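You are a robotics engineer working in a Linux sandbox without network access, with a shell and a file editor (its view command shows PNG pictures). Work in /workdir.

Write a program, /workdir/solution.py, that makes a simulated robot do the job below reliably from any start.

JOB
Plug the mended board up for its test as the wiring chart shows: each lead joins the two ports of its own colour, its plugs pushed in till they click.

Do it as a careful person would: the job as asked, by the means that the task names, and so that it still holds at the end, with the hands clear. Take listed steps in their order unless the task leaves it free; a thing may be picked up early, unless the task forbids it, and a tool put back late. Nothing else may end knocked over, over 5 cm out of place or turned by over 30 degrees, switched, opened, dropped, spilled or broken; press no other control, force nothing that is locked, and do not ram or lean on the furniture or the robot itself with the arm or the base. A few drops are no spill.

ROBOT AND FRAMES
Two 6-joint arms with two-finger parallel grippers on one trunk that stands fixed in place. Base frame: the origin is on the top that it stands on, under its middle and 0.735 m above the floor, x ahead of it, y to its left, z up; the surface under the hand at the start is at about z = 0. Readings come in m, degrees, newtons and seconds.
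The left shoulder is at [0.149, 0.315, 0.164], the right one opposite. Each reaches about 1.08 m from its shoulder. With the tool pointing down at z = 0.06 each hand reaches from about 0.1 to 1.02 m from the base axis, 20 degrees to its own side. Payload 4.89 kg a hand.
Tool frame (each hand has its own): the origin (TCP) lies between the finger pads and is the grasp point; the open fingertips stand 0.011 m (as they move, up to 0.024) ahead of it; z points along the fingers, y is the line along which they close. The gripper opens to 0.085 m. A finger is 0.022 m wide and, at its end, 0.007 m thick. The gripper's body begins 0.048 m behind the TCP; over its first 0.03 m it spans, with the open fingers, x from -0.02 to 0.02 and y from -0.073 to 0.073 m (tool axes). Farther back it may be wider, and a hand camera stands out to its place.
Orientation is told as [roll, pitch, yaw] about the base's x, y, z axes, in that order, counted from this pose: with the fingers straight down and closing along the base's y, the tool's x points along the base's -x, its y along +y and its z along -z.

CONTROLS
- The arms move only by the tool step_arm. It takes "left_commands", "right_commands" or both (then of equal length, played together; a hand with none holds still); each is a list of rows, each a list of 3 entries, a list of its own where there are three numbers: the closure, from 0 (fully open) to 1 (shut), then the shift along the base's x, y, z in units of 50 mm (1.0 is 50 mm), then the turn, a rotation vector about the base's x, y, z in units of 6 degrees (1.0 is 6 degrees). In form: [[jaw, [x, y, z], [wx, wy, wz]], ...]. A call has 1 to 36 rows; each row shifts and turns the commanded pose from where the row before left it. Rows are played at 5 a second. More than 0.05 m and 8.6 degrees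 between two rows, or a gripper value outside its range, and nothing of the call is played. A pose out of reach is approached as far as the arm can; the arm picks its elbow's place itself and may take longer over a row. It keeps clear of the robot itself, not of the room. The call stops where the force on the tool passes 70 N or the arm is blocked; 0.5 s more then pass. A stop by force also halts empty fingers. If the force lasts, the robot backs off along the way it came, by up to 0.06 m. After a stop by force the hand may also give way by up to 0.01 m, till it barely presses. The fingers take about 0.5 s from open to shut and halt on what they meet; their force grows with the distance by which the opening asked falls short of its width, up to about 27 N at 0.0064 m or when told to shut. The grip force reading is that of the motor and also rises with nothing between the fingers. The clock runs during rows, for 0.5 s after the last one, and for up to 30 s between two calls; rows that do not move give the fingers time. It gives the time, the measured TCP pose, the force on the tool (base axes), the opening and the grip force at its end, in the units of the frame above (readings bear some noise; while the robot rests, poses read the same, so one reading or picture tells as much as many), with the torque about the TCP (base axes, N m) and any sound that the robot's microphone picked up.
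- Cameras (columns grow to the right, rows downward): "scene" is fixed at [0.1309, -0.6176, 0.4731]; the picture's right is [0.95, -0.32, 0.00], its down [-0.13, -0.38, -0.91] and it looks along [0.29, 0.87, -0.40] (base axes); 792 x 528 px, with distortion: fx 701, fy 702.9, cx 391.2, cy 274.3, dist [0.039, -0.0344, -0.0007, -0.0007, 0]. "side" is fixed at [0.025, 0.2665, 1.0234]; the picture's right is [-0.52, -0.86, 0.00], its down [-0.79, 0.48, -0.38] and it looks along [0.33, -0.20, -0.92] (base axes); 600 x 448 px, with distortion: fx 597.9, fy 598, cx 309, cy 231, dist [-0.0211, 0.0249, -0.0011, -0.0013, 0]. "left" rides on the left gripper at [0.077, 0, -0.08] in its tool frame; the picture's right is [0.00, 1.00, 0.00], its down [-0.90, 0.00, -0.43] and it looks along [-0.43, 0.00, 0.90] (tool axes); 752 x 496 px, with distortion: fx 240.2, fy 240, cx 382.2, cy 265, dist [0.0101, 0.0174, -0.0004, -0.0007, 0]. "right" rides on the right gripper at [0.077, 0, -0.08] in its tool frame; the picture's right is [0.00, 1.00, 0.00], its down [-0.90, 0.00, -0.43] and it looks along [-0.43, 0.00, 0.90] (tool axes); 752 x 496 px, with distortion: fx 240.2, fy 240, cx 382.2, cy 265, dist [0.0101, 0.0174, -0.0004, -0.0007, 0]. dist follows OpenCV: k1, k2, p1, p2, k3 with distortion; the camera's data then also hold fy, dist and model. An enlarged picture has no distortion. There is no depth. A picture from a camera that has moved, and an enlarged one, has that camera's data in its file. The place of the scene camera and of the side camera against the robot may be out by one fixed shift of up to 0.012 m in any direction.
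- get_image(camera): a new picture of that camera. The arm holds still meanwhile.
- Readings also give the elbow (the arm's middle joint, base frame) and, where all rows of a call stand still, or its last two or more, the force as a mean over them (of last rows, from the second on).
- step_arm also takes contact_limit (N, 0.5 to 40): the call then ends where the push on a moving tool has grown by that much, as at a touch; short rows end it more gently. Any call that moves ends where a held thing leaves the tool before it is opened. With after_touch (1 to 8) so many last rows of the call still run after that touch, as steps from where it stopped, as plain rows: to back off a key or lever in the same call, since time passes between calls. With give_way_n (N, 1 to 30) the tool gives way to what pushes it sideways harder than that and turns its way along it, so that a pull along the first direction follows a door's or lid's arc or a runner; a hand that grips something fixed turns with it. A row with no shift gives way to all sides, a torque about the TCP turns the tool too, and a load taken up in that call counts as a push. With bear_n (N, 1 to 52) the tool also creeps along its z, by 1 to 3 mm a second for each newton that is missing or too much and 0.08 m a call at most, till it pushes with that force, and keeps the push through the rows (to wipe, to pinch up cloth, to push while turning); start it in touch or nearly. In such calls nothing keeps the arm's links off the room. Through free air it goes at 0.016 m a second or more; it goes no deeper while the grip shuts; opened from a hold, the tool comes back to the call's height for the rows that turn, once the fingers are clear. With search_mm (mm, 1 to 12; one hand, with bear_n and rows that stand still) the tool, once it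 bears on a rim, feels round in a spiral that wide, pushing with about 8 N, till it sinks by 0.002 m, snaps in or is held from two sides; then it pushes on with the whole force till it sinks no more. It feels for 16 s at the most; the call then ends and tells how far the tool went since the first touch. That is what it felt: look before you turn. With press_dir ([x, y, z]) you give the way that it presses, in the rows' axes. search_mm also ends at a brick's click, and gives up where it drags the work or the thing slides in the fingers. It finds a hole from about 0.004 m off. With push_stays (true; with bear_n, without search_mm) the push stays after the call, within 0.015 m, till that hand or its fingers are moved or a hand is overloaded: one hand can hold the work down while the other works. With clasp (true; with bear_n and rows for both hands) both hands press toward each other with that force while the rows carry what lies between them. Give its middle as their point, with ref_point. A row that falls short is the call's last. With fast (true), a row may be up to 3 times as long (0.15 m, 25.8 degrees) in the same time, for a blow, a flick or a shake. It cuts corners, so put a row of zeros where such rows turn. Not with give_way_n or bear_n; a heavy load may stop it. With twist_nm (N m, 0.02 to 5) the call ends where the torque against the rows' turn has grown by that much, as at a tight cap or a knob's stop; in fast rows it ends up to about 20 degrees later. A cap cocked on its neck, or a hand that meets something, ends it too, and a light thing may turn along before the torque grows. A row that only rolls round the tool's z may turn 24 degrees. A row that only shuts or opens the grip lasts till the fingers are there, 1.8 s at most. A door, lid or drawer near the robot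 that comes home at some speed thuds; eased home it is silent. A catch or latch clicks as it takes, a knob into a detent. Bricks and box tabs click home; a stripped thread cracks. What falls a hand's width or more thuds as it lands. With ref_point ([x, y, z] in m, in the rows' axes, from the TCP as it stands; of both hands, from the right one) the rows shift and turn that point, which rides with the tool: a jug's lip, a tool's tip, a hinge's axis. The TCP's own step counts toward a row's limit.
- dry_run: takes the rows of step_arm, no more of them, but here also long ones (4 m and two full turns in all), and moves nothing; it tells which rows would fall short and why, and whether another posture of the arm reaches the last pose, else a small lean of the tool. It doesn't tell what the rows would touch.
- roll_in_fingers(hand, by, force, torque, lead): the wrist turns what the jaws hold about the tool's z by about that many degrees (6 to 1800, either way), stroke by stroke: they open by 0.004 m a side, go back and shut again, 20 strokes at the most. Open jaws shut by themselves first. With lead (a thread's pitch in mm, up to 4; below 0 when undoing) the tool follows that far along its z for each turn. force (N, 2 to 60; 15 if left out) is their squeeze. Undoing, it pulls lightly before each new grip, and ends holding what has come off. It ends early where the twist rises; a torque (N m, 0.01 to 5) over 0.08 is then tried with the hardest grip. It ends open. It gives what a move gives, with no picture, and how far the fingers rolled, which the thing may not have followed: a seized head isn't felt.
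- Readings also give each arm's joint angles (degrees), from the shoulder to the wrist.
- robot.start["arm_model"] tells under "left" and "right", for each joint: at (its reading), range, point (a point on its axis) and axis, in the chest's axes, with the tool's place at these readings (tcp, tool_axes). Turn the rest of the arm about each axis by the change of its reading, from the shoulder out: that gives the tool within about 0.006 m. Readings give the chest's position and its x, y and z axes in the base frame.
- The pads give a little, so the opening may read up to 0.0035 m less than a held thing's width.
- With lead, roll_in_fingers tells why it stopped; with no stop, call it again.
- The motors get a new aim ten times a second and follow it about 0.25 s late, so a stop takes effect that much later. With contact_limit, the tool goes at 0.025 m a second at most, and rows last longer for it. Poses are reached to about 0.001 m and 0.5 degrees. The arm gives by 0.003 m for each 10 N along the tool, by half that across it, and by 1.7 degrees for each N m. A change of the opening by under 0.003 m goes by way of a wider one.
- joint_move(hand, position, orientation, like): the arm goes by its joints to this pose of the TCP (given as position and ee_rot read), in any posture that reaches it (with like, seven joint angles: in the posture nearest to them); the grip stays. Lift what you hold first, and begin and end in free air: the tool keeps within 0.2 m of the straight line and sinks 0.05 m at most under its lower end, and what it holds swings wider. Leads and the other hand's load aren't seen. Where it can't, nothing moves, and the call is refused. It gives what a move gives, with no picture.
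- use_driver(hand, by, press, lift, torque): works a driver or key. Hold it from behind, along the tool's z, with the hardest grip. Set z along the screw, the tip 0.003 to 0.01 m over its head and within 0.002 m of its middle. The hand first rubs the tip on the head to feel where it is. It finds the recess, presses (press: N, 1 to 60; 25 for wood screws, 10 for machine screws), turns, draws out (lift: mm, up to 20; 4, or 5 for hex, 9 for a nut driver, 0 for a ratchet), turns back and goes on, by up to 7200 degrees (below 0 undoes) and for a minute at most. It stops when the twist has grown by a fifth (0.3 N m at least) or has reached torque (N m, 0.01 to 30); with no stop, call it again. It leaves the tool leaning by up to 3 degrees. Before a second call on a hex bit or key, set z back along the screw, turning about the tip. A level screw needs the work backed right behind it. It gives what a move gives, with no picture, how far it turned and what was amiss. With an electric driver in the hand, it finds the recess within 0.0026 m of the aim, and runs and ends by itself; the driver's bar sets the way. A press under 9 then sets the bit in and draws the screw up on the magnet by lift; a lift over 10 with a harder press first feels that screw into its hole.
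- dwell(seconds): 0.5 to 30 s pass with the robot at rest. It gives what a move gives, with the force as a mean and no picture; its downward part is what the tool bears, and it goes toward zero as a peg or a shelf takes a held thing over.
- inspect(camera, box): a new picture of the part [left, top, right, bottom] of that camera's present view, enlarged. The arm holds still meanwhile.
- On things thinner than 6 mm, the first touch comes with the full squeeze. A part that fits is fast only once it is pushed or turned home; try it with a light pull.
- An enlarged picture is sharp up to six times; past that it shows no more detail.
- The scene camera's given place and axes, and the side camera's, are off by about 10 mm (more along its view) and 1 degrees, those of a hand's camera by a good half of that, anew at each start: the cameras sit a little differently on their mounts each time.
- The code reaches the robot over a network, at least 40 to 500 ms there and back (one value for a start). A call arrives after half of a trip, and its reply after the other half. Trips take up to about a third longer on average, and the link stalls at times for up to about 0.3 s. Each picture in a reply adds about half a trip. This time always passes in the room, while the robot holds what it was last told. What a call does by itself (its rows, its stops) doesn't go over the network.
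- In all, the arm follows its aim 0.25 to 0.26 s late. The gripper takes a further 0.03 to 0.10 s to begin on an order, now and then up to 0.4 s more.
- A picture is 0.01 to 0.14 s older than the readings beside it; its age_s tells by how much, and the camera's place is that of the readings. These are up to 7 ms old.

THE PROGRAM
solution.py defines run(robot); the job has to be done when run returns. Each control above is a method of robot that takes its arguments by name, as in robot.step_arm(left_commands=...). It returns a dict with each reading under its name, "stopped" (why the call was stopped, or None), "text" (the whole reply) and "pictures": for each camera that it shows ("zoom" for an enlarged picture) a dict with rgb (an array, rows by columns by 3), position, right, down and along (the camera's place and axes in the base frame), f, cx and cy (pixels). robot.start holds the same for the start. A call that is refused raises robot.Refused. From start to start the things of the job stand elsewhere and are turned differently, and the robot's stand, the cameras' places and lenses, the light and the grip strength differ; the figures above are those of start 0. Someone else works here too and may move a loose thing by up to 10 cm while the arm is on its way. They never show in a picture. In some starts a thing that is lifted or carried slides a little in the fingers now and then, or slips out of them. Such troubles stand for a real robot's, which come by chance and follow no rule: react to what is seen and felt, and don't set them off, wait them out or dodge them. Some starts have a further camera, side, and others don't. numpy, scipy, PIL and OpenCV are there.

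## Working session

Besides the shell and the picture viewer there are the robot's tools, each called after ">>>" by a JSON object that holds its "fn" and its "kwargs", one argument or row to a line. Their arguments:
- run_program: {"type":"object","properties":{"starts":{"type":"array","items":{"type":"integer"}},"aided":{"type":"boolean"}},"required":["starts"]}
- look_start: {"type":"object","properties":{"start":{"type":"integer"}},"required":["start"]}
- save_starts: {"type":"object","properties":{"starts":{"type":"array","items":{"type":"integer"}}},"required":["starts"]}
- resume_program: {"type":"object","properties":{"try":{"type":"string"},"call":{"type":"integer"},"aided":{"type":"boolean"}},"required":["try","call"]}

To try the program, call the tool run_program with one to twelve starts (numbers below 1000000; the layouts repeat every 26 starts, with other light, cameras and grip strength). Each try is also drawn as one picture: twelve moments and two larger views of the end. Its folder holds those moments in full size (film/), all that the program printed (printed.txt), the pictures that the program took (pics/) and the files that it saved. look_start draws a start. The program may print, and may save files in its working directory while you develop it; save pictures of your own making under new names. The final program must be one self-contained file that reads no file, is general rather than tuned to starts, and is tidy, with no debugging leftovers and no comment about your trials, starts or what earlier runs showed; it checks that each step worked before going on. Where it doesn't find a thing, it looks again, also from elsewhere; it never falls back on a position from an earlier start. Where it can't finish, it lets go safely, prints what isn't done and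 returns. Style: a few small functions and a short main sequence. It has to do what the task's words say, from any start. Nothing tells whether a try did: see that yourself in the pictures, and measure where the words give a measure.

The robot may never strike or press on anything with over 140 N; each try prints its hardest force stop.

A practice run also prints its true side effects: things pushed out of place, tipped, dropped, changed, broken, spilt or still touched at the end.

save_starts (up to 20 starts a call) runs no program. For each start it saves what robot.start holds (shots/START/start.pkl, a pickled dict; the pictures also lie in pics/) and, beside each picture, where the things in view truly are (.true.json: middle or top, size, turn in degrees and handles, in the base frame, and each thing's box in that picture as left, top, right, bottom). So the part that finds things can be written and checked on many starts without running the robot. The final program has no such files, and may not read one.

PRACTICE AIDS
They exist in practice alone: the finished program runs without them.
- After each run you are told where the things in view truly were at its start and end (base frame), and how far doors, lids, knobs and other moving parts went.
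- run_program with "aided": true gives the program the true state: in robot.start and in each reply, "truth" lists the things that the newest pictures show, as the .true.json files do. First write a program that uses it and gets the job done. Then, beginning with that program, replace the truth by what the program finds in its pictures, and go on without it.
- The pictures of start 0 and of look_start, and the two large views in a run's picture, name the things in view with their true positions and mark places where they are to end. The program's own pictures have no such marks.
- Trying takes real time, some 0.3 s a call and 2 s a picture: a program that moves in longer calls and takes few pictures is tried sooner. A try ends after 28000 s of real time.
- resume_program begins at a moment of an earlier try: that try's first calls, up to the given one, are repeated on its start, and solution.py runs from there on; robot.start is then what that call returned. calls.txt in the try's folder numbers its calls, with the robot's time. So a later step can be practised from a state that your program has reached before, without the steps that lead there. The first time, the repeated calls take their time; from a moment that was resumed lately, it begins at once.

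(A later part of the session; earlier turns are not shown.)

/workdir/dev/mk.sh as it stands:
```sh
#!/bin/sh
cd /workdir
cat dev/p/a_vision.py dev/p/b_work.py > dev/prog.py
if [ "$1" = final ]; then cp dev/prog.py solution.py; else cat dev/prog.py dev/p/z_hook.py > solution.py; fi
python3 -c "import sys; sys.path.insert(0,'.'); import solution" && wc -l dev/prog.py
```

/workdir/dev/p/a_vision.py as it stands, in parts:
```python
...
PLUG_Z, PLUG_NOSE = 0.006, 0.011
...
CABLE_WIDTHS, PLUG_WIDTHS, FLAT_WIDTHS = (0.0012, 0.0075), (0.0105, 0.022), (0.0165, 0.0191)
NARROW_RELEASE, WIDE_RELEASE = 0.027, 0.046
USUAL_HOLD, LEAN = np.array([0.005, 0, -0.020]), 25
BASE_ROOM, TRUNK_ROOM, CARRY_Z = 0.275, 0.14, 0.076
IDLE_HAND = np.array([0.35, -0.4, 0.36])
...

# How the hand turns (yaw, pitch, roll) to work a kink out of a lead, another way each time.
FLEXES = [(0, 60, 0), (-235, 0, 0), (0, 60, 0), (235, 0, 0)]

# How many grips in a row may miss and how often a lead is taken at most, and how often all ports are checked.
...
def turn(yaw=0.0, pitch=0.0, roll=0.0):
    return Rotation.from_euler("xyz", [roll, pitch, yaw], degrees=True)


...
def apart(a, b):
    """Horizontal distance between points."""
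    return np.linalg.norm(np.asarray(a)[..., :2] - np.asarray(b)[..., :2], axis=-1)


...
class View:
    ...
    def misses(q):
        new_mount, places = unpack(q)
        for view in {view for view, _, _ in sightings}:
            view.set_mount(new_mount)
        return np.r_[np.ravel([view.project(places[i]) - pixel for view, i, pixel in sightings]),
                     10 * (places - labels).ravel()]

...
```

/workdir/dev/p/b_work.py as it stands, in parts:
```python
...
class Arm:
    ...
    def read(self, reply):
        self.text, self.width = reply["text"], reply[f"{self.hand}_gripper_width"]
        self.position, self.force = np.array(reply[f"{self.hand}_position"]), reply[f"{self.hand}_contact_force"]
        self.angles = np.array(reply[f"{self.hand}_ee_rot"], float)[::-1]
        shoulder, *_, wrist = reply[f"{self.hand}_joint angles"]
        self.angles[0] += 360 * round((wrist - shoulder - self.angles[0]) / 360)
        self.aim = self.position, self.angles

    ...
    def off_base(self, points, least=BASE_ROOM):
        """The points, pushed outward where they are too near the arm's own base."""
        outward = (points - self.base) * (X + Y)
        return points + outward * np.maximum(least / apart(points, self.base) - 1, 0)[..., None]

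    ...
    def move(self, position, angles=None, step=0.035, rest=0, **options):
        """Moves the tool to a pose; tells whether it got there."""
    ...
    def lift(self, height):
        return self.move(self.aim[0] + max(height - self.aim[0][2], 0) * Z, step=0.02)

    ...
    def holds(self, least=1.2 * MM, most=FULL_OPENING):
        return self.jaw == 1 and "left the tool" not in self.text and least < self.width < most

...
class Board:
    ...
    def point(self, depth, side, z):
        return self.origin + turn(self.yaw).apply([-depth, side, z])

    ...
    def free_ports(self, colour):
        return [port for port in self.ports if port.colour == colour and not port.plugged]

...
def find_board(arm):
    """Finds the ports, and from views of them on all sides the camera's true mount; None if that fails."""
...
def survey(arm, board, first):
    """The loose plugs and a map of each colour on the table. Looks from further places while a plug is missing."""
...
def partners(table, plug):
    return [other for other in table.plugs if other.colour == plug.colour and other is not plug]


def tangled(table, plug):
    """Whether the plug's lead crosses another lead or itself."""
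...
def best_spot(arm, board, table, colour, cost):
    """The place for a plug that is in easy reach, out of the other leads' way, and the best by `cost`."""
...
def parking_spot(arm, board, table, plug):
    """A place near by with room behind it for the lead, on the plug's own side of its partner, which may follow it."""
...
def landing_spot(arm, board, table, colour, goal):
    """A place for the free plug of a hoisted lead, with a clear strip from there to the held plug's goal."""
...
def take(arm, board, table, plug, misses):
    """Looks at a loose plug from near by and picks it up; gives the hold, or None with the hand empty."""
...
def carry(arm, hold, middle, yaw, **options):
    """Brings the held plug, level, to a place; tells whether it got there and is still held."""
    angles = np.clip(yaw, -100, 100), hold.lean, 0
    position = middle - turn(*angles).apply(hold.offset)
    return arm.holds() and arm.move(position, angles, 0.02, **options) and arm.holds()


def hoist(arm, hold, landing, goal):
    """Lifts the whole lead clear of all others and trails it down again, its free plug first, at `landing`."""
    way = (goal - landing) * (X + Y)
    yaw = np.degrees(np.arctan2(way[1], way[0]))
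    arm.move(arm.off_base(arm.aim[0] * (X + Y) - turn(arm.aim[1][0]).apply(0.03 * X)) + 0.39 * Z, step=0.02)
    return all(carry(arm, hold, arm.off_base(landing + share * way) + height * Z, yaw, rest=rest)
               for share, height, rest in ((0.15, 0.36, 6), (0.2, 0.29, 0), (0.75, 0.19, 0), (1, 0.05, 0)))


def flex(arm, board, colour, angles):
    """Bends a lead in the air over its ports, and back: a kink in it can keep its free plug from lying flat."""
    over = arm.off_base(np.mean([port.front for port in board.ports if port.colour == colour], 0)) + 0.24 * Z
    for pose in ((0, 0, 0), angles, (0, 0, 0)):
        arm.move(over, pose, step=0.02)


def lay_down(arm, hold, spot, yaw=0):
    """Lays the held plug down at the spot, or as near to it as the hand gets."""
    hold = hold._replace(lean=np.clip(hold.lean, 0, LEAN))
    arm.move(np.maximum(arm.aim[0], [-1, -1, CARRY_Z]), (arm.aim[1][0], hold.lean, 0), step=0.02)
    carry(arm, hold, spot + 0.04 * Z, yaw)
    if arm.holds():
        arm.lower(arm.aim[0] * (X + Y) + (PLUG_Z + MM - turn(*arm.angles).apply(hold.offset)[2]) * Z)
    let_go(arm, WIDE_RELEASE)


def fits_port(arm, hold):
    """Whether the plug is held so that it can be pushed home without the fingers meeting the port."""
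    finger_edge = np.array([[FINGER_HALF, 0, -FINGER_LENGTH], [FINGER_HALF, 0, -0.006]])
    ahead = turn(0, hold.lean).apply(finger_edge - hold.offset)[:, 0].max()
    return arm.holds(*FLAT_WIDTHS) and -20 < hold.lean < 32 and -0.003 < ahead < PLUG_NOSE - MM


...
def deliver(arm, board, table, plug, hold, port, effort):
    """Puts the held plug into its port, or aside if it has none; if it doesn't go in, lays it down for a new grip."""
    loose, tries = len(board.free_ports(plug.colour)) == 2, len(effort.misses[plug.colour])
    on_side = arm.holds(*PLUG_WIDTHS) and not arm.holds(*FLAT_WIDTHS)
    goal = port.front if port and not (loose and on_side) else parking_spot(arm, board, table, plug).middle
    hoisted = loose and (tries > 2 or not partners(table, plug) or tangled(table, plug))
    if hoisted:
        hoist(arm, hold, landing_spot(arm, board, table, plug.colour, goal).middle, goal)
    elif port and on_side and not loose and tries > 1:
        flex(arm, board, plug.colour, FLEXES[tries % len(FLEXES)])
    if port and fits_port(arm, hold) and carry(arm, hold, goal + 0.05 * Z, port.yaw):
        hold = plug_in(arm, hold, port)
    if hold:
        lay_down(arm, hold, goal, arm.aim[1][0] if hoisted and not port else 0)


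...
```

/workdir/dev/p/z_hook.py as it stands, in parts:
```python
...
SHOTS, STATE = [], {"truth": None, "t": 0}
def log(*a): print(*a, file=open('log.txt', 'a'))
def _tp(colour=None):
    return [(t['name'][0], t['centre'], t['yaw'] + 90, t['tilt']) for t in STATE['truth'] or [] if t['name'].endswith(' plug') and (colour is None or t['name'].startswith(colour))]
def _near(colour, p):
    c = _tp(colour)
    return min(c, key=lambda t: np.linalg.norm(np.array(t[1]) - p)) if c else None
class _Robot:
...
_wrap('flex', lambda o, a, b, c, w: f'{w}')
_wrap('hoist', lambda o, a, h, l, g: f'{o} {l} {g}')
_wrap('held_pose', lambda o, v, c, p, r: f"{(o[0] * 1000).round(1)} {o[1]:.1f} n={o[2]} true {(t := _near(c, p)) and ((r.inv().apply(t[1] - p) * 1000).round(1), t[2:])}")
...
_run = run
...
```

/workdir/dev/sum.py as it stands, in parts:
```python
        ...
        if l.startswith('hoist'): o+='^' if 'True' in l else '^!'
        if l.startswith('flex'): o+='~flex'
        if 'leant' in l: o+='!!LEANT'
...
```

View /workdir/dev/m1.png

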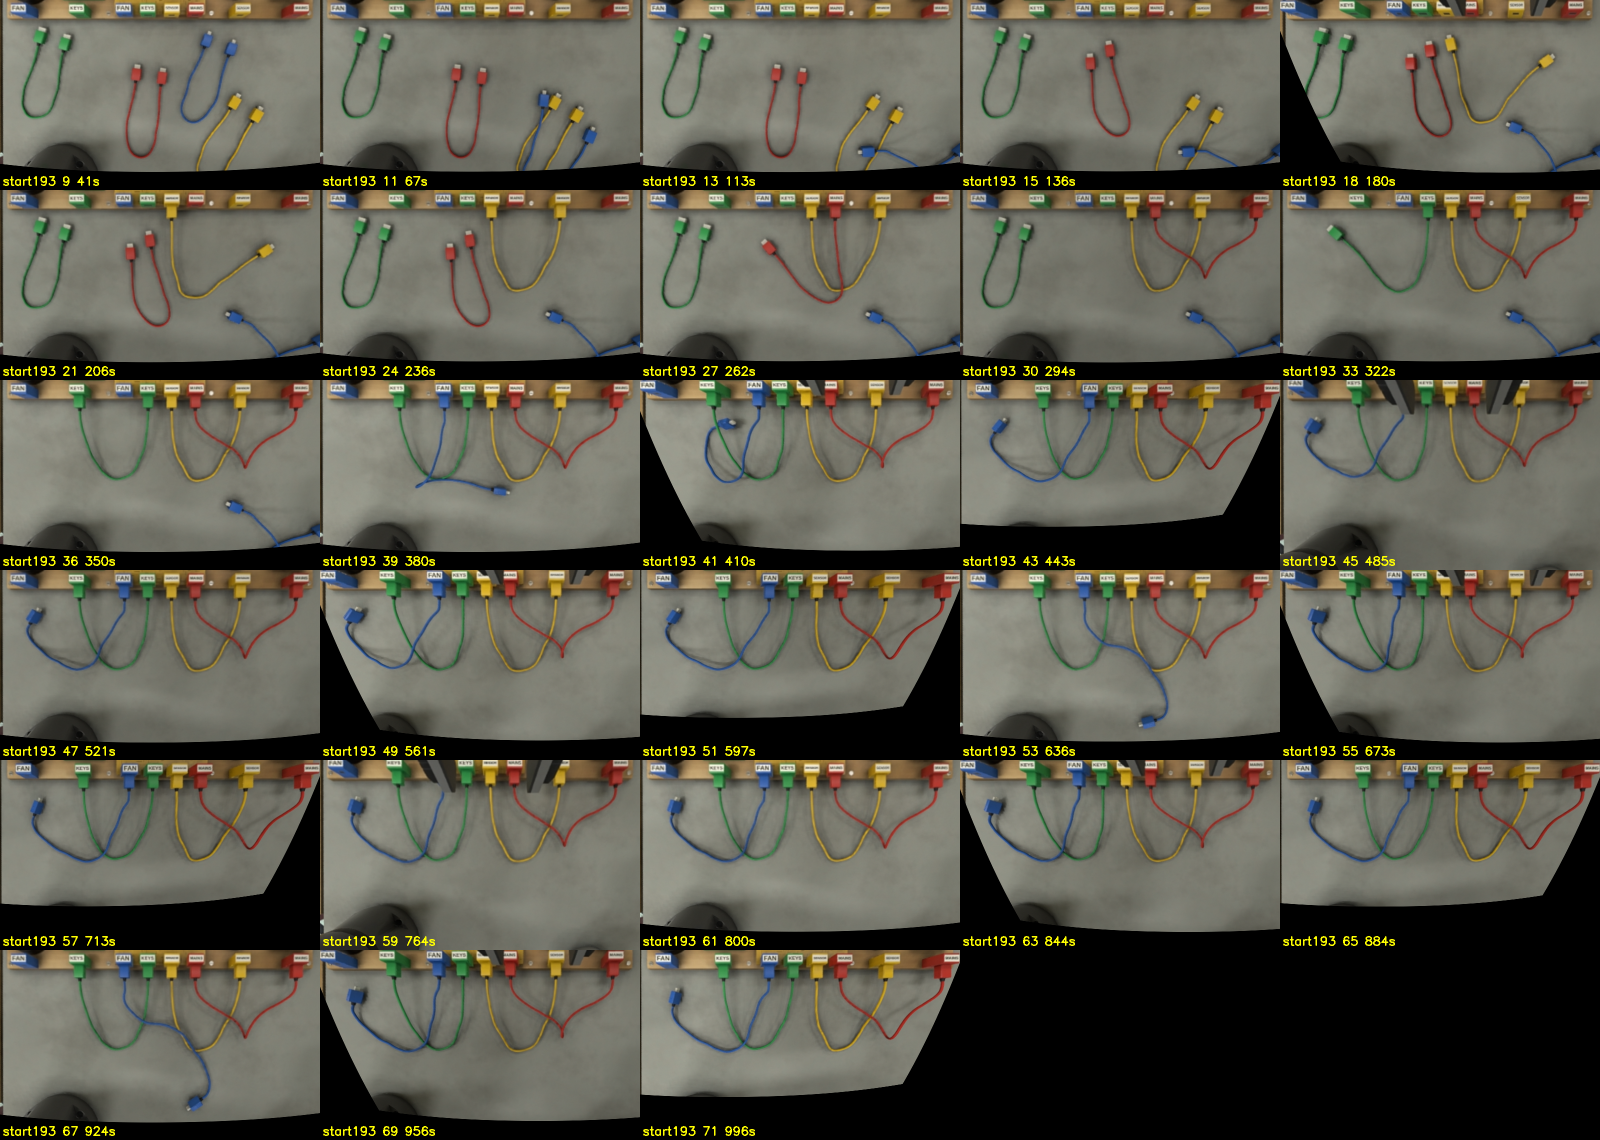

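```bash
cd /workdir && python3 - <<'EOF'
def rep(a,b):
    global s
    assert s.count(a)==1,a
    s=s.replace(a,b)
p='dev/p/b_work.py'; s=open(p).read()
a=s.index('def hoist'); b=s.index('def flex')
s=s[:a]+'''def hoist(arm, hold, landing, goal, tilt):
    """Lifts the whole lead clear of all others and trails it down again, its free plug first, at `landing`.

    The held plug points upward by `tilt` meanwhile; if it is level, the lead's weight leaves a bend behind it.
    """
    way = (goal - landing) * (X + Y)
    yaw = np.degrees(np.arctan2(way[1], way[0]))
    top = arm.off_base(arm.aim[0] * (X + Y) - turn(arm.aim[1][0]).apply(0.03 * X)) + 0.39 * Z
    arm.move(top, arm.aim[1] - tilt * Y, step=0.02)
    for share, height, raised, rest in ((0.15, 0.36, 1, 6), (0.2, 0.29, 1, 0), (0.75, 0.19, 0.5, 0), (1, 0.05, 0, 0)):
        place = arm.off_base(landing + share * way) + height * Z
        carry(arm, hold._replace(lean=hold.lean - raised * tilt), place, yaw, rest=rest)


'''+s[b:]
rep("landing_spot(arm, board, table, plug.colour, goal).middle, goal)","landing_spot(arm, board, table, plug.colour, goal).middle, goal, 0 if on_side else HOIST_TILT)")
open(p,'w').write(s)
p='dev/p/a_vision.py'; s=open(p).read()
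rep("USUAL_HOLD, LEAN = np.array([0.005, 0, -0.020]), 25","USUAL_HOLD, LEAN, HOIST_TILT = np.array([0.005, 0, -0.020]), 25, 70")
open(p,'w').write(s)
EOF
sed -i "s|lambda o, a, h, l, g: f'{o} {l} {g}'|lambda o, a, h, l, g, t: f'{a.holds()} {l} {g} tilt {t}'|" dev/p/z_hook.py
cat > dev/p/z_neck.py <<'EOF'

# ---- development: how a plug lies after a level or a nose-up hoist
def do_job(arm, other):
    other.lift(IDLE_HAND[2]); other.move(IDLE_HAND); board = find_board(arm)
    rng = np.random.default_rng(int(abs(arm.mount[0]) * 1e7)); modes = rng.permutation([0, 0, 70, 70])
    for colour, tilt in zip(('yellow', 'blue', 'red', 'green'), modes):
        at, last, plain = None, 'fresh', 0
        for i in range(6):
            table = survey(arm, board, 0); own = [p for p in table.plugs if p.colour == colour]
            if not own: break
            plug = own[0] if at is None else min(own, key=lambda p: apart(p.middle, at))
            t = _near(colour, plug.middle); zs = [round(q[1][2] * 1000) for q in _tp(colour) if q is not t and q[1] != t[1]]
            hold = take(arm, board, table, plug, [])
            kind = 'miss' if not hold else 'flat' if arm.holds(*FLAT_WIDTHS) else 'rolled' if arm.holds(*PLUG_WIDTHS) else 'cable'
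            log('XRES', last, kind, arm.width, f"z{t[1][2] * 1000:.0f}t{t[3]}o{zs}".replace(' ', '')); last = 'again'
            if not hold: continue
            plain += kind == 'flat'
            goal = board.point(0.09, -0.03 if colour in ('yellow', 'blue') else 0.05, PLUG_Z)
            goal = best_spot(arm, board, table, 'yellow', lambda s, c: apart(s, goal) + 3 * c(s) + c(s - 0.05 * X)).middle if colour == 'yellow' else parking_spot(arm, board, table, plug).middle
            if plain > 2 or i == 5: lay_down(arm, hold, goal); break
            last = f"{kind}^{0 if kind == 'rolled' else tilt}"
            hoist(arm, hold, landing_spot(arm, board, table, colour, goal).middle, goal, 0 if kind == 'rolled' else tilt)
            lay_down(arm, hold, goal, arm.aim[1][0]); at = goal
        log('X|')
    raise StopIteration
def run(robot):
    try: _run(_Robot(robot))
    except StopIteration: pass
    except Exception: log(traceback.format_exc()); print(traceback.format_exc()[-400:])
    b = STATE.get('board'); pickle.dump(SHOTS, open('shots.pkl', 'wb')); pickle.dump([(p.colour, p.seat, p.yaw) for p in b.ports], open('ports.pkl', 'wb'))
EOF
cat /tmp/bash_jobs.1000/a89ba4daa13a/stdout; cat dev/p/a_vision.py dev/p/b_work.py dev/p/z_hook.py dev/p/z_neck.py > solution.py; python3 -c "import solution"
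```

```text
860 dev/prog.py
2
```

>>> {"fn": "run_program", "kwargs": {
  "starts": [7,11,13,17],
  "aided": true
}}

```text
start 7: the program ran to its end; ended at 672 s after 379 calls; force stops 0; side effects: none; picture: runs/042_start7/film.png
truly, at the start (base frame, m): blue lead middle [0.267, 0.067, 0.003]; blue plug middle [0.368, 0.062, 0.006], turned -108.0 degrees; blue plug middle [0.352, 0.013, 0.006], turned -108.0 degrees; green lead middle [0.259, 0.382, 0.003]; green plug middle [0.333, 0.451, 0.006], turned -62.0 degrees; green plug middle [0.357, 0.404, 0.006], turned -62.0 degrees; yellow lead middle [0.174, -0.015, 0.003]; yellow plug middle [0.269, 0.019, 0.006], turned -85.0 degrees; yellow plug middle [0.273, -0.032, 0.006], turned -85.0 degrees; red lead middle [0.193, 0.19, 0.003]; red plug middle [0.274, 0.251, 0.006], turned -68.0 degrees; red plug middle [0.294, 0.203, 0.006], turned -68.0 degrees; new copper stator middle [0.41, 0.715, 0.019], turned -90.0 degrees; wiring chart middle [0.593, 0.17, 0.133], turned -90.0 degrees; red scrap tray middle [0.32, 0.595, 0.014], turned -90.0 degrees; blower motor leaflet middle [0.584, 0.88, 0.133], turned -90.0 degrees
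truly, at the end (base frame, m): blue lead middle [0.112, 0.032, 0.004]; blue plug middle [0.169, 0.104, 0.007], turned -55.0 degrees; blue plug middle [0.018, 0.055, 0.006], turned 87.0 degrees; green lead middle [0.339, 0.246, 0.009]; green plug middle [0.246, 0.264, 0.008], turned 28.0 degrees; green plug middle [0.329, 0.372, 0.006], turned 2.0 degrees; yellow lead middle [0.263, 0.002, 0.007]; yellow plug middle [0.261, 0.144, 0.007], turned 166.0 degrees; yellow plug middle [0.156, -0.094, 0.006], turned -56.0 degrees; red lead middle [0.186, 0.252, 0.015]; red plug middle [0.299, 0.239, 0.006], turned 99.0 degrees; red plug middle [0.107, 0.169, 0.009], turned -60.0 degrees; red scrap tray middle [0.32, 0.595, 0.014], turned -90.0 degrees; wiring chart middle [0.593, 0.17, 0.133], turned -90.0 degrees; white block capacitor middle [0.325, -0.32, 0.018], turned -90.0 degrees; new copper stator middle [0.41, 0.715, 0.019], turned -90.0 degrees

start 11: the program ran to its end; ended at 462 s after 263 calls; force stops 0; side effects: none; picture: runs/042_start11/film.png
truly, at the start (base frame, m): blue lead middle [0.247, 0.133, 0.003]; blue plug middle [0.347, 0.125, 0.006], turned -109.0 degrees; blue plug middle [0.33, 0.076, 0.006], turned -109.0 degrees; green lead middle [0.254, 0.462, 0.003]; green plug middle [0.355, 0.461, 0.006], turned -106.0 degrees; green plug middle [0.341, 0.411, 0.006], turned -106.0 degrees; yellow lead middle [0.125, 0.096, 0.003]; yellow plug middle [0.223, 0.07, 0.006], turned -120.0 degrees; yellow plug middle [0.196, 0.025, 0.006], turned -120.0 degrees; red lead middle [0.179, 0.255, 0.003]; red plug middle [0.28, 0.267, 0.006], turned -98.0 degrees; red plug middle [0.273, 0.216, 0.006], turned -98.0 degrees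; wiring chart middle [0.596, 0.247, 0.133], turned -90.0 degrees; blue relay middle [0.325, -0.2, 0.014], turned -90.0 degrees; red scrap tray middle [0.32, 0.645, 0.014], turned -90.0 degrees; round buzzer middle [0.27, -0.2, 0.011], turned -90.0 degrees
truly, at the end (base frame, m): blue lead middle [0.063, 0.145, 0.003]; blue plug middle [0.149, 0.187, 0.006], turned -83.0 degrees; blue plug middle [0.161, 0.16, 0.006], turned -63.0 degrees; green lead middle [0.27, 0.394, 0.003]; green plug middle [0.365, 0.479, 0.006], turned -56.0 degrees; green plug middle [0.353, 0.311, 0.006], turned -115.0 degrees; yellow lead middle [0.195, 0.213, 0.008]; yellow plug middle [0.302, 0.279, 0.007], turned -78.0 degrees; yellow plug middle [0.249, 0.09, 0.006], turned -147.0 degrees; red lead middle [0.28, 0.142, 0.009]; red plug middle [0.368, 0.255, 0.006], turned -46.0 degrees; red plug middle [0.352, 0.032, 0.009], turned -116.0 degrees; wiring chart middle [0.596, 0.247, 0.133], turned -90.0 degrees; power board leaflet middle [0.549, -0.44, 0.133], turned -90.0 degrees; red scrap tray middle [0.32, 0.645, 0.014], turned -90.0 degrees; white block capacitor middle [0.325, -0.27, 0.018], turned -90.0 degrees

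start 13: the program ran to its end; ended at 709 s after 356 calls; force stops 0; side effects: none; picture: runs/042_start13/film.png
truly, at the start (base frame, m): blue lead middle [0.236, 0.136, 0.003]; blue plug middle [0.336, 0.141, 0.006], turned -102.0 degrees; blue plug middle [0.326, 0.091, 0.006], turned -102.0 degrees; green lead middle [0.242, 0.387, 0.003]; green plug middle [0.337, 0.421, 0.006], turned -86.0 degrees; green plug middle [0.341, 0.369, 0.006], turned -86.0 degrees; yellow lead middle [0.251, -0.017, 0.003]; yellow plug middle [0.35, 0.006, 0.006], turned -92.0 degrees; yellow plug middle [0.348, -0.046, 0.006], turned -92.0 degrees; red lead middle [0.281, 0.279, 0.003]; red plug middle [0.375, 0.316, 0.006], turned -83.0 degrees; red plug middle [0.381, 0.265, 0.006], turned -83.0 degrees; wiring chart middle [0.646, 0.156, 0.133], turned -89.0 degrees; red scrap tray middle [0.37, 0.595, 0.014], turned -90.0 degrees; burnt stator middle [0.285, 0.715, 0.019], turned -90.0 degrees; new copper stator middle [0.46, 0.715, 0.019], turned -90.0 degrees
truly, at the end (base frame, m): blue lead middle [0.111, 0.031, 0.003]; blue plug middle [0.218, -0.006, 0.007], turned -122.0 degrees; blue plug middle [0.148, -0.059, 0.006], turned -127.0 degrees; green lead middle [0.276, 0.238, 0.006]; green plug middle [0.3, 0.121, 0.006], turned 33.0 degrees; green plug middle [0.399, 0.251, 0.007], turned 88.0 degrees; yellow lead middle [0.225, 0.183, 0.006]; yellow plug middle [0.181, 0.179, 0.006], turned 13.0 degrees; yellow plug middle [0.203, 0.089, 0.006], turned -31.0 degrees; red lead middle [0.34, 0.382, 0.005]; red plug middle [0.371, 0.475, 0.006], turned 171.0 degrees; red plug middle [0.419, 0.404, 0.006], turned 80.0 degrees; wiring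 chart middle [0.646, 0.156, 0.133], turned -89.0 degrees; white block capacitor middle [0.375, -0.32, 0.018], turned -90.0 degrees; red scrap tray middle [0.37, 0.595, 0.014], turned -90.0 degrees; finned heat sink middle [0.265, -0.305, 0.02], turned -90.0 degrees

start 17: the program ran to its end; ended at 471 s after 242 calls; force stops 0; side effects: none; picture: runs/042_start17/film.png
truly, at the start (base frame, m): blue lead middle [0.223, 0.207, 0.003]; blue plug middle [0.324, 0.203, 0.006], turned -107.0 degrees; blue plug middle [0.309, 0.153, 0.006], turned -107.0 degrees; green lead middle [0.253, 0.381, 0.003]; green plug middle [0.329, 0.447, 0.006], turned -64.0 degrees; green plug middle [0.352, 0.401, 0.006], turned -64.0 degrees; yellow lead middle [0.294, 0.03, 0.003]; yellow plug middle [0.382, 0.08, 0.006], turned -75.0 degrees; yellow plug middle [0.395, 0.03, 0.006], turned -75.0 degrees; red lead middle [0.294, 0.291, 0.003]; red plug middle [0.379, 0.345, 0.006], turned -73.0 degrees; red plug middle [0.395, 0.295, 0.006], turned -73.0 degrees; red scrap tray middle [0.37, 0.645, 0.014], turned -90.0 degrees; new copper stator middle [0.46, 0.765, 0.019], turned -90.0 degrees; blue relay middle [0.375, -0.2, 0.014], turned -90.0 degrees; wiring chart middle [0.646, 0.248, 0.133], turned -90.0 degrees
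truly, at the end (base frame, m): blue lead middle [0.103, -0.034, 0.004]; blue plug middle [0.209, -0.01, 0.008], turned -93.0 degrees; blue plug middle [0.174, -0.126, 0.006], turned -132.0 degrees; green lead middle [0.214, 0.289, 0.005]; green plug middle [0.289, 0.365, 0.006], turned -58.0 degrees; green plug middle [0.32, 0.28, 0.008], turned -84.0 degrees; yellow lead middle [0.318, 0.042, 0.004]; yellow plug middle [0.402, 0.137, 0.008], turned -62.0 degrees; yellow plug middle [0.398, -0.07, 0.006], turned -136.0 degrees; red lead middle [0.286, 0.259, 0.003]; red plug middle [0.333, 0.348, 0.006], turned -51.0 degrees; red plug middle [0.398, 0.278, 0.007], turned -67.0 degrees; wiring chart middle [0.646, 0.248, 0.133], turned -90.0 degrees; white block capacitor middle [0.375, -0.27, 0.018], turned -90.0 degrees; power board leaflet middle [0.599, -0.44, 0.133], turned -90.0 degrees; red scrap tray middle [0.37, 0.645, 0.014], turned -90.0 degrees
```

```bash
cd /workdir && cat /tmp/bash_jobs.1000/a89ba4daa13a/std*; for d in runs/042*; do echo $d $(grep -E "^X|out of reach|leant|left the tool" $d/log.txt | awk '/^XRES/{printf "%s>%s,%d,%s ",$2,$3,$4*1000+.5,$5;next} /^X\|/{printf "| ";next} /out of reach/{printf "!reach ";next} /leant/{printf "!LEANT ";next} {printf "!drop "}'); done
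```

```text
real	13m8.456s
user	24m14.404s
sys	0m25.002s
860 dev/prog.py
2
9 runs
none {'plugs': 100, 'lost': 10, 'near': 111, 'held': 76, 'check': 80, 'heldoff': 2}
warm {'plugs': 100, 'lost': 11, 'near': 111, 'held': 76, 'check': 80, 'heldoff': 2}
cyan {'plugs': 100, 'lost': 10, 'near': 111, 'held': 76, 'check': 80, 'heldoff': 2}
magenta {'plugs': 100, 'lost': 13, 'near': 111, 'held': 76, 'check': 80, 'heldoff': 2}
bright {'plugs': 100, 'lost': 15, 'near': 111, 'held': 76, 'check': 80, 'norow': 1, 'heldoff': 2}
vbright {'plugs': 100, 'lost': 29, 'near': 111, 'held': 76, 'check': 80, 'norow': 3, 'nearlost': 3, 'checkoff': 5, 'heldoff': 1}
dark {'plugs': 100, 'lost': 12, 'near': 111, 'held': 76, 'check': 80, 'heldoff': 2}
blur {'plugs': 100, 'lost': 14, 'near': 111, 'held': 76, 'check': 80, 'heldoff': 2}
noise {'plugs': 100, 'lost': 14, 'tangle+': 5, 'near': 111, 'held': 76, 'check': 80, 'heldoff': 3}
runs/042_start11 fresh>flat,18,z6t90o[6] flat^0>flat,18,z7t87o[6] flat^0>flat,18,z7t84o[6] | fresh>flat,18,z6t90o[6] !reach !reach flat^70>flat,18,z6t90o[8] !reach !reach flat^70>flat,18,z7t84o[6] | fresh>flat,18,z6t90o[6] flat^0>rolled,12,z11t85o[7] rolled^0>flat,18,z8t77o[6] flat^0>flat,18,z8t78o[6] | fresh>flat,18,z6t90o[6] !reach !reach !reach !reach flat^70>flat,18,z6t90o[6] !reach !reach !reach flat^70>flat,18,z6t90o[6] |
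runs/042_start13 fresh>flat,18,z6t90o[6] !reach !reach flat^70>rolled,21,z10t90o[6] rolled^0>rolled,12,z11t80o[6] rolled^0>rolled,21,z14t55o[8] rolled^0>rolled,12,z13t59o[6] rolled^0>rolled,12,z14t56o[6] | fresh>rolled,19,z6t90o[6] rolled^0>flat,18,z7t85o[6] !reach !reach flat^70>flat,18,z7t86o[7] !reach !reach !reach !reach flat^70>flat,18,z7t85o[6] | fresh>flat,18,z6t90o[6] flat^0>flat,18,z7t87o[6] flat^0>rolled,12,z9t89o[11] rolled^0>flat,19,z8t90o[10] | fresh>flat,18,z6t90o[6] flat^0>flat,18,z9t95o[6] flat^0>flat,18,z7t87o[6] |
runs/042_start17 fresh>flat,18,z6t90o[6] flat^0>flat,18,z7t86o[6] flat^0>flat,18,z7t82o[6] | fresh>flat,18,z6t90o[6] flat^0>flat,18,z7t87o[6] flat^0>flat,18,z7t82o[6] | fresh>flat,18,z6t90o[6] !reach !reach !reach !reach flat^70>flat,18,z6t88o[6] !reach !reach !reach !reach flat^70>flat,18,z7t87o[6] | fresh>flat,18,z6t90o[6] !reach !reach !reach !reach flat^70>flat,18,z8t78o[6] !reach !reach !reach !reach flat^70>flat,18,z7t84o[6] |
runs/042_start7 fresh>flat,18,z6t90o[6] flat^0>rolled,20,z11t90o[6] rolled^0>flat,18,z6t90o[9] flat^0>flat,18,z8t80o[6] | fresh>flat,18,z6t90o[6] !reach !reach flat^70>flat,18,z6t90o[13] !reach flat^70>flat,18,z6t88o[6] | fresh>flat,18,z6t90o[6] flat^0>rolled,12,z11t90o[6] rolled^0>rolled,22,z10t90o[9] rolled^0>flat,18,z6t90o[9] flat^0>flat,18,z8t78o[9] | fresh>flat,18,z6t90o[6] !reach !reach flat^70>cable,2,z6t90o[6] cable^70>flat,18,z6t90o[10] flat^70>flat,18,z6t90o[15] |
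```

```bash
cd /workdir && python3 - <<'EOF'
def rep(a,b):
    global s
    assert s.count(a)==1,a
    s=s.replace(a,b)
v6=open('dev/p/b_work_v6.py').read()
p='dev/p/b_work.py'; s=open(p).read()
a=s.index('def hoist'); b=s.index('def flex')
s=s[:a]+v6[v6.index('def hoist'):v6.index('def lay_down')]+s[b:]
a=s.index('def flex'); b=s.index('def lay_down')
s=s[:a]+s[b:]
rep('''def fits_port(''','''def work_kink_out(arm, board, hold, port, tries):
    """Bends a half plugged lead in the air and lays it down anew, each time otherwise, so that its plug lies flat."""
    over = arm.off_base(np.mean([other.front for other in board.ports if other.colour == port.colour], 0)) + 0.24 * Z
    for angles in ((0, 0, 0), KINK_BENDS[tries % len(KINK_BENDS)], (0, 0, 0)):
        arm.move(over, angles, step=0.02)
    lay_down(arm, hold, arm.off_base(port.front - 0.03 * port.inward), KINK_YAWS[tries % len(KINK_YAWS)])


def fits_port(''')
a=s.index('    loose, tries = len('); b=s.index('    if port and fits_port(arm, hold) and carry')
s=s[:a]+'''    loose, tries = len(board.free_ports(plug.colour)) == 2, len(effort.misses[plug.colour])
    on_side = arm.holds(*PLUG_WIDTHS) and not arm.holds(*FLAT_WIDTHS)
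    if port and on_side and not loose and tries > 1:
        return work_kink_out(arm, board, hold, port, effort.turns[plug.colour])
    goal = port.front if port and not (loose and on_side) else parking_spot(arm, board, table, plug).middle
    hoisted = loose and (tries > 2 or not partners(table, plug) or port and tangled(table, plug))
    if hoisted:
        hoist(arm, hold, landing_spot(arm, board, table, plug.colour, goal).middle, goal)
'''+s[b:]
open(p,'w').write(s)
p='dev/p/a_vision.py'; s=open(p).read()
rep("USUAL_HOLD, LEAN, HOIST_TILT = np.array([0.005, 0, -0.020]), 25, 70","USUAL_HOLD, LEAN = np.array([0.005, 0, -0.020]), 25")
rep('''# How the hand turns (yaw, pitch, roll) to work a kink out of a lead, another way each time.
FLEXES = [(0, 60, 0), (-235, 0, 0), (0, 60, 0), (235, 0, 0)]
''','''# How the hand turns (yaw, pitch, roll) to bend a lead that keeps its plug on its side, and how it then lays it down.
KINK_BENDS, KINK_YAWS = [(0, 60, 0), (-235, 0, 0), (235, 0, 0)], [-100, 100, -100, 0, 100]
''')
open(p,'w').write(s)
EOF
sed -i "s|lambda o, a, h, l, g, t: f'{a.holds()} {l} {g} tilt {t}'|lambda o, a, h, l, g: f'{o} {l} {g}'|; s|^_wrap('flex'.*|_wrap('work_kink_out', lambda o, *a: a[-1])|" dev/p/z_hook.py; sed -i "s|l.startswith('flex')|l.startswith(('flex','work_kink'))|" dev/sum.py; dev/mk.sh
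```

```text
861 dev/prog.py
```

>>> {"fn": "run_program", "kwargs": {
  "starts": [241,293,319,297,323,349,7012,7013]
}}

```text
start 241: the program ran to its end; ended at 374 s after 244 calls; force stops 0; side effects: none; picture: runs/043_start241/film.png
truly, at the start (base frame, m): blue lead middle [0.267, 0.067, 0.003]; blue plug middle [0.368, 0.062, 0.006], turned -108.0 degrees; blue plug middle [0.352, 0.013, 0.006], turned -108.0 degrees; green lead middle [0.259, 0.382, 0.003]; green plug middle [0.333, 0.451, 0.006], turned -62.0 degrees; green plug middle [0.357, 0.404, 0.006], turned -62.0 degrees; yellow lead middle [0.174, -0.015, 0.003]; yellow plug middle [0.269, 0.019, 0.006], turned -85.0 degrees; yellow plug middle [0.273, -0.032, 0.006], turned -85.0 degrees; red lead middle [0.193, 0.19, 0.003]; red plug middle [0.274, 0.251, 0.006], turned -68.0 degrees; red plug middle [0.294, 0.203, 0.006], turned -68.0 degrees; red scrap tray middle [0.32, 0.595, 0.014], turned -90.0 degrees; new copper stator middle [0.41, 0.715, 0.019], turned -90.0 degrees; wiring chart middle [0.593, 0.17, 0.133], turned -90.0 degrees; burnt stator middle [0.235, 0.715, 0.019], turned -90.0 degrees
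truly, at the end (base frame, m): blue lead middle [0.306, 0.334, 0.03]; blue plug middle [0.379, 0.236, 0.032], turned -90.0 degrees; blue plug middle [0.379, 0.425, 0.032], turned -90.0 degrees; green lead middle [0.286, 0.255, 0.016]; green plug middle [0.379, 0.32, 0.032], turned -90.0 degrees; green plug middle [0.379, 0.192, 0.032], turned -90.0 degrees; yellow lead middle [0.286, 0.084, 0.017]; yellow plug middle [0.379, 0.148, 0.033], turned -90.0 degrees; yellow plug middle [0.379, 0.02, 0.032], turned -90.0 degrees; red lead middle [0.306, 0.01, 0.031]; red plug middle [0.379, -0.085, 0.033], turned -90.0 degrees; red plug middle [0.379, 0.104, 0.032], turned -90.0 degrees; wiring chart middle [0.593, 0.17, 0.133], turned -90.0 degrees; power board leaflet middle [0.549, -0.49, 0.133], turned -90.0 degrees; white block capacitor middle [0.325, -0.32, 0.018], turned -90.0 degrees; finned heat sink middle [0.215, -0.305, 0.02], turned -90.0 degrees
All four leads are plugged in.

start 293: the program ran to its end; ended at 495 s after 264 calls; force stops 0; side effects: none; picture: runs/043_start293/film.png
truly, at the start (base frame, m): blue lead middle [0.267, 0.067, 0.003]; blue plug middle [0.368, 0.062, 0.006], turned -108.0 degrees; blue plug middle [0.352, 0.013, 0.006], turned -108.0 degrees; green lead middle [0.259, 0.382, 0.003]; green plug middle [0.333, 0.451, 0.006], turned -62.0 degrees; green plug middle [0.357, 0.404, 0.006], turned -62.0 degrees; yellow lead middle [0.174, -0.015, 0.003]; yellow plug middle [0.269, 0.019, 0.006], turned -85.0 degrees; yellow plug middle [0.273, -0.032, 0.006], turned -85.0 degrees; red lead middle [0.193, 0.19, 0.003]; red plug middle [0.274, 0.251, 0.006], turned -68.0 degrees; red plug middle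 [0.294, 0.203, 0.006], turned -68.0 degrees; red scrap tray middle [0.32, 0.595, 0.014], turned -90.0 degrees; wiring chart middle [0.593, 0.17, 0.133], turned -90.0 degrees; new copper stator middle [0.41, 0.715, 0.019], turned -90.0 degrees; burnt stator middle [0.235, 0.715, 0.019], turned -90.0 degrees
truly, at the end (base frame, m): blue lead middle [0.306, 0.334, 0.031]; blue plug middle [0.379, 0.236, 0.032], turned -90.0 degrees; blue plug middle [0.379, 0.425, 0.032], turned -90.0 degrees; green lead middle [0.286, 0.255, 0.016]; green plug middle [0.379, 0.32, 0.032], turned -90.0 degrees; green plug middle [0.379, 0.192, 0.032], turned -90.0 degrees; yellow lead middle [0.286, 0.084, 0.016]; yellow plug middle [0.379, 0.148, 0.032], turned -90.0 degrees; yellow plug middle [0.379, 0.02, 0.032], turned -90.0 degrees; red lead middle [0.306, 0.01, 0.03]; red plug middle [0.379, -0.085, 0.032], turned -90.0 degrees; red plug middle [0.379, 0.104, 0.032], turned -90.0 degrees; wiring chart middle [0.593, 0.17, 0.133], turned -90.0 degrees; power board leaflet middle [0.549, -0.49, 0.133], turned -90.0 degrees; white block capacitor middle [0.325, -0.32, 0.018], turned -90.0 degrees; blue relay middle [0.325, -0.25, 0.014], turned -90.0 degrees
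All four leads are plugged in.

start 319: the program ran to its end; ended at 433 s after 262 calls; force stops 0; side effects: none; picture: runs/043_start319/film.png
truly, at the start (base frame, m): blue lead middle [0.267, 0.067, 0.003]; blue plug middle [0.368, 0.062, 0.006], turned -108.0 degrees; blue plug middle [0.352, 0.013, 0.006], turned -108.0 degrees; green lead middle [0.259, 0.382, 0.003]; green plug middle [0.333, 0.451, 0.006], turned -62.0 degrees; green plug middle [0.357, 0.404, 0.006], turned -62.0 degrees; yellow lead middle [0.174, -0.015, 0.003]; yellow plug middle [0.269, 0.019, 0.006], turned -85.0 degrees; yellow plug middle [0.273, -0.032, 0.006], turned -85.0 degrees; red lead middle [0.193, 0.19, 0.003]; red plug middle [0.274, 0.251, 0.006], turned -68.0 degrees; red plug middle [0.294, 0.203, 0.006], turned -68.0 degrees; wiring chart middle [0.593, 0.17, 0.133], turned -90.0 degrees; burnt stator middle [0.235, 0.715, 0.019], turned -90.0 degrees; new copper stator middle [0.41, 0.715, 0.019], turned -90.0 degrees; blue relay middle [0.325, -0.25, 0.014], turned -90.0 degrees
truly, at the end (base frame, m): blue lead middle [0.306, 0.334, 0.032]; blue plug middle [0.379, 0.236, 0.032], turned -90.0 degrees; blue plug middle [0.379, 0.425, 0.032], turned -90.0 degrees; green lead middle [0.286, 0.255, 0.016]; green plug middle [0.379, 0.32, 0.032], turned -90.0 degrees; green plug middle [0.379, 0.192, 0.032], turned -90.0 degrees; yellow lead middle [0.286, 0.084, 0.016]; yellow plug middle [0.379, 0.148, 0.032], turned -90.0 degrees; yellow plug middle [0.379, 0.02, 0.032], turned -90.0 degrees; red lead middle [0.306, 0.01, 0.03]; red plug middle [0.379, -0.085, 0.032], turned -90.0 degrees; red plug middle [0.379, 0.104, 0.032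], turned -89.0 degrees; wiring chart middle [0.593, 0.17, 0.133], turned -90.0 degrees; power board leaflet middle [0.549, -0.49, 0.133], turned -90.0 degrees; white block capacitor middle [0.325, -0.32, 0.018], turned -90.0 degrees; finned heat sink middle [0.215, -0.305, 0.02], turned -90.0 degrees
All four leads are plugged in.

start 297: the program ran to its end; ended at 377 s after 223 calls; force stops 0; side effects: none; picture: runs/043_start297/film.png
truly, at the start (base frame, m): blue lead middle [0.247, 0.133, 0.003]; blue plug middle [0.347, 0.125, 0.006], turned -109.0 degrees; blue plug middle [0.33, 0.076, 0.006], turned -109.0 degrees; green lead middle [0.254, 0.462, 0.003]; green plug middle [0.355, 0.461, 0.006], turned -106.0 degrees; green plug middle [0.341, 0.411, 0.006], turned -106.0 degrees; yellow lead middle [0.125, 0.096, 0.003]; yellow plug middle [0.223, 0.07, 0.006], turned -120.0 degrees; yellow plug middle [0.196, 0.025, 0.006], turned -120.0 degrees; red lead middle [0.179, 0.255, 0.003]; red plug middle [0.28, 0.267, 0.006], turned -98.0 degrees; red plug middle [0.273, 0.216, 0.006], turned -98.0 degrees; new copper stator middle [0.41, 0.765, 0.019], turned -90.0 degrees; red scrap tray middle [0.32, 0.645, 0.014], turned -90.0 degrees; blower motor leaflet middle [0.584, 0.93, 0.133], turned -90.0 degrees; blue relay middle [0.325, -0.2, 0.014], turned -90.0 degrees
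truly, at the end (base frame, m): blue lead middle [0.304, 0.382, 0.03]; blue plug middle [0.379, 0.286, 0.032], turned -90.0 degrees; blue plug middle [0.379, 0.475, 0.032], turned -90.0 degrees; green lead middle [0.286, 0.305, 0.017]; green plug middle [0.379, 0.37, 0.032], turned -90.0 degrees; green plug middle [0.379, 0.242, 0.032], turned -90.0 degrees; yellow lead middle [0.287, 0.136, 0.015]; yellow plug middle [0.379, 0.198, 0.032], turned -90.0 degrees; yellow plug middle [0.379, 0.07, 0.032], turned -90.0 degrees; red lead middle [0.307, 0.059, 0.03]; red plug middle [0.379, -0.035, 0.033], turned -90.0 degrees; red plug middle [0.379, 0.154, 0.032], turned -89.0 degrees; wiring chart middle [0.596, 0.247, 0.133], turned -90.0 degrees; power board leaflet middle [0.549, -0.44, 0.133], turned -90.0 degrees; white block capacitor middle [0.325, -0.27, 0.018], turned -90.0 degrees; finned heat sink middle [0.215, -0.255, 0.02], turned -90.0 degrees
All four leads are plugged in.

start 323: the program ran to its end; ended at 373 s after 224 calls; force stops 0; side effects: none; picture: runs/043_start323/film.png
truly, at the start (base frame, m): blue lead middle [0.247, 0.133, 0.003]; blue plug middle [0.347, 0.125, 0.006], turned -109.0 degrees; blue plug middle [0.33, 0.076, 0.006], turned -109.0 degrees; green lead middle [0.254, 0.462, 0.003]; green plug middle [0.355, 0.461, 0.006], turned -106.0 degrees; green plug middle [0.341, 0.411, 0.006], turned -106.0 degrees; yellow lead middle [0.125, 0.096, 0.003]; yellow plug middle [0.223, 0.07, 0.006], turned -120.0 degrees; yellow plug middle [0.196, 0.025, 0.006], turned -120.0 degrees; red lead middle [0.179, 0.255, 0.003]; red plug middle [0.28, 0.267, 0.006], turned -98.0 degrees; red plug middle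 [0.272, 0.216, 0.006], turned -98.0 degrees; new copper stator middle [0.41, 0.765, 0.019], turned -90.0 degrees; red scrap tray middle [0.32, 0.645, 0.014], turned -90.0 degrees; blower motor leaflet middle [0.584, 0.93, 0.133], turned -90.0 degrees; wiring chart middle [0.596, 0.247, 0.133], turned -90.0 degrees
truly, at the end (base frame, m): blue lead middle [0.304, 0.381, 0.03]; blue plug middle [0.379, 0.286, 0.032], turned -90.0 degrees; blue plug middle [0.379, 0.475, 0.032], turned -90.0 degrees; green lead middle [0.286, 0.305, 0.016]; green plug middle [0.379, 0.37, 0.032], turned -90.0 degrees; green plug middle [0.379, 0.242, 0.032], turned -90.0 degrees; yellow lead middle [0.287, 0.135, 0.015]; yellow plug middle [0.379, 0.198, 0.032], turned -90.0 degrees; yellow plug middle [0.379, 0.07, 0.032], turned -90.0 degrees; red lead middle [0.305, 0.06, 0.031]; red plug middle [0.379, -0.035, 0.033], turned -90.0 degrees; red plug middle [0.379, 0.154, 0.032], turned -90.0 degrees; wiring chart middle [0.596, 0.247, 0.133], turned -90.0 degrees; power board leaflet middle [0.549, -0.44, 0.133], turned -90.0 degrees; white block capacitor middle [0.325, -0.27, 0.018], turned -90.0 degrees; finned heat sink middle [0.215, -0.255, 0.02], turned -90.0 degrees
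All four leads are plugged in.

start 349: the program ran to its end; ended at 394 s after 224 calls; force stops 0; side effects: none; picture: runs/043_start349/film.png
truly, at the start (base frame, m): blue lead middle [0.247, 0.133, 0.003]; blue plug middle [0.347, 0.125, 0.006], turned -109.0 degrees; blue plug middle [0.33, 0.076, 0.006], turned -109.0 degrees; green lead middle [0.254, 0.462, 0.003]; green plug middle [0.355, 0.461, 0.006], turned -106.0 degrees; green plug middle [0.341, 0.411, 0.006], turned -106.0 degrees; yellow lead middle [0.125, 0.096, 0.003]; yellow plug middle [0.223, 0.07, 0.006], turned -120.0 degrees; yellow plug middle [0.196, 0.025, 0.006], turned -120.0 degrees; red lead middle [0.179, 0.255, 0.003]; red plug middle [0.28, 0.267, 0.006], turned -98.0 degrees; red plug middle [0.273, 0.216, 0.006], turned -98.0 degrees; wiring chart middle [0.596, 0.247, 0.133], turned -90.0 degrees; new copper stator middle [0.41, 0.765, 0.019], turned -90.0 degrees; red scrap tray middle [0.32, 0.645, 0.014], turned -90.0 degrees; blower motor leaflet middle [0.584, 0.93, 0.133], turned -90.0 degrees
truly, at the end (base frame, m): blue lead middle [0.305, 0.381, 0.029]; blue plug middle [0.379, 0.286, 0.032], turned -90.0 degrees; blue plug middle [0.379, 0.475, 0.032], turned -90.0 degrees; green lead middle [0.286, 0.306, 0.016]; green plug middle [0.379, 0.37, 0.032], turned -90.0 degrees; green plug middle [0.379, 0.242, 0.032], turned -90.0 degrees; yellow lead middle [0.287, 0.136, 0.015]; yellow plug middle [0.379, 0.198, 0.032], turned -90.0 degrees; yellow plug middle [0.379, 0.07, 0.032], turned -90.0 degrees; red lead middle [0.306, 0.06, 0.029]; red plug middle [0.379, -0.035, 0.032], turned -90.0 degrees; red plug middle [0.379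, 0.154, 0.032], turned -90.0 degrees; wiring chart middle [0.596, 0.247, 0.133], turned -90.0 degrees; power board leaflet middle [0.549, -0.44, 0.133], turned -90.0 degrees; white block capacitor middle [0.325, -0.27, 0.018], turned -90.0 degrees; finned heat sink middle [0.215, -0.255, 0.02], turned -90.0 degrees
All four leads are plugged in.

start 7012: the program ran to its end; ended at 413 s after 219 calls; force stops 0; side effects: none; picture: runs/043_start7012/film.png
truly, at the start (base frame, m): blue lead middle [0.284, 0.112, 0.003]; blue plug middle [0.38, 0.142, 0.006], turned -88.0 degrees; blue plug middle [0.382, 0.09, 0.006], turned -88.0 degrees; green lead middle [0.252, 0.382, 0.003]; green plug middle [0.351, 0.362, 0.006], turned -116.0 degrees; green plug middle [0.328, 0.315, 0.006], turned -116.0 degrees; yellow lead middle [0.187, -0.036, 0.003]; yellow plug middle [0.28, 0.004, 0.006], turned -82.0 degrees; yellow plug middle [0.288, -0.048, 0.006], turned -82.0 degrees; red lead middle [0.305, 0.227, 0.003]; red plug middle [0.402, 0.254, 0.006], turned -90.0 degrees; red plug middle [0.403, 0.202, 0.006], turned -90.0 degrees; wiring chart middle [0.64, 0.144, 0.133], turned -90.0 degrees; red scrap tray middle [0.37, 0.595, 0.014], turned -90.0 degrees; new copper stator middle [0.46, 0.715, 0.019], turned -90.0 degrees; burnt stator middle [0.285, 0.715, 0.019], turned -90.0 degrees
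truly, at the end (base frame, m): blue lead middle [0.36, 0.341, 0.031]; blue plug middle [0.429, 0.236, 0.032], turned -90.0 degrees; blue plug middle [0.429, 0.425, 0.032], turned -90.0 degrees; green lead middle [0.336, 0.256, 0.017]; green plug middle [0.429, 0.32, 0.032], turned -90.0 degrees; green plug middle [0.429, 0.192, 0.032], turned -90.0 degrees; yellow lead middle [0.335, 0.082, 0.016]; yellow plug middle [0.428, 0.147, 0.032], turned -87.0 degrees; yellow plug middle [0.429, 0.02, 0.032], turned -90.0 degrees; red lead middle [0.356, 0.01, 0.029]; red plug middle [0.429, -0.085, 0.032], turned -90.0 degrees; red plug middle [0.429, 0.104, 0.032], turned -89.0 degrees; wiring chart middle [0.64, 0.144, 0.133], turned -90.0 degrees; white block capacitor middle [0.375, -0.32, 0.018], turned -90.0 degrees; finned heat sink middle [0.265, -0.305, 0.02], turned -90.0 degrees; blue parts carrier middle [0.32, -0.285, 0.005], turned -90.0 degrees
All four leads are plugged in.

start 7013: the program ran to its end; ended at 406 s after 235 calls; force stops 0; side effects: none; picture: runs/043_start7013/film.png
truly, at the start (base frame, m): blue lead middle [0.318, 0.316, 0.003]; blue plug middle [0.415, 0.352, 0.006], turned -124.0 degrees; blue plug middle [0.386, 0.308, 0.006], turned -124.0 degrees; green lead middle [0.232, 0.434, 0.003]; green plug middle [0.307, 0.501, 0.006], turned -63.0 degrees; green plug middle [0.331, 0.455, 0.006], turned -63.0 degrees; yellow lead middle [0.296, 0.083, 0.003]; yellow plug middle [0.392, 0.049, 0.006], turned -125.0 degrees; yellow plug middle [0.362, 0.006, 0.006], turned -125.0 degrees; red lead middle [0.252, 0.348, 0.003]; red plug middle [0.335, 0.405, 0.006], turned -70.0 degrees; red plug middle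 [0.353, 0.357, 0.006], turned -70.0 degrees; burnt stator middle [0.285, 0.815, 0.019], turned -90.0 degrees; blue relay middle [0.375, -0.15, 0.014], turned -90.0 degrees; round buzzer middle [0.32, -0.15, 0.011], turned -90.0 degrees; red scrap tray middle [0.37, 0.695, 0.014], turned -90.0 degrees
truly, at the end (base frame, m): blue lead middle [0.352, 0.411, 0.019]; blue plug middle [0.429, 0.525, 0.032], turned -90.0 degrees; blue plug middle [0.429, 0.336, 0.032], turned -90.0 degrees; green lead middle [0.336, 0.356, 0.016]; green plug middle [0.429, 0.42, 0.032], turned -90.0 degrees; green plug middle [0.429, 0.292, 0.032], turned -90.0 degrees; yellow lead middle [0.336, 0.184, 0.016]; yellow plug middle [0.429, 0.248, 0.032], turned -90.0 degrees; yellow plug middle [0.429, 0.12, 0.032], turned -90.0 degrees; red lead middle [0.356, 0.11, 0.029]; red plug middle [0.429, 0.015, 0.032], turned -90.0 degrees; red plug middle [0.429, 0.204, 0.032], turned -90.0 degrees; wiring chart middle [0.646, 0.278, 0.133], turned -91.0 degrees; power board leaflet middle [0.599, -0.39, 0.133], turned -90.0 degrees; white block capacitor middle [0.375, -0.22, 0.018], turned -90.0 degrees; finned heat sink middle [0.265, -0.205, 0.02], turned -90.0 degrees
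All four leads are plugged in.
```

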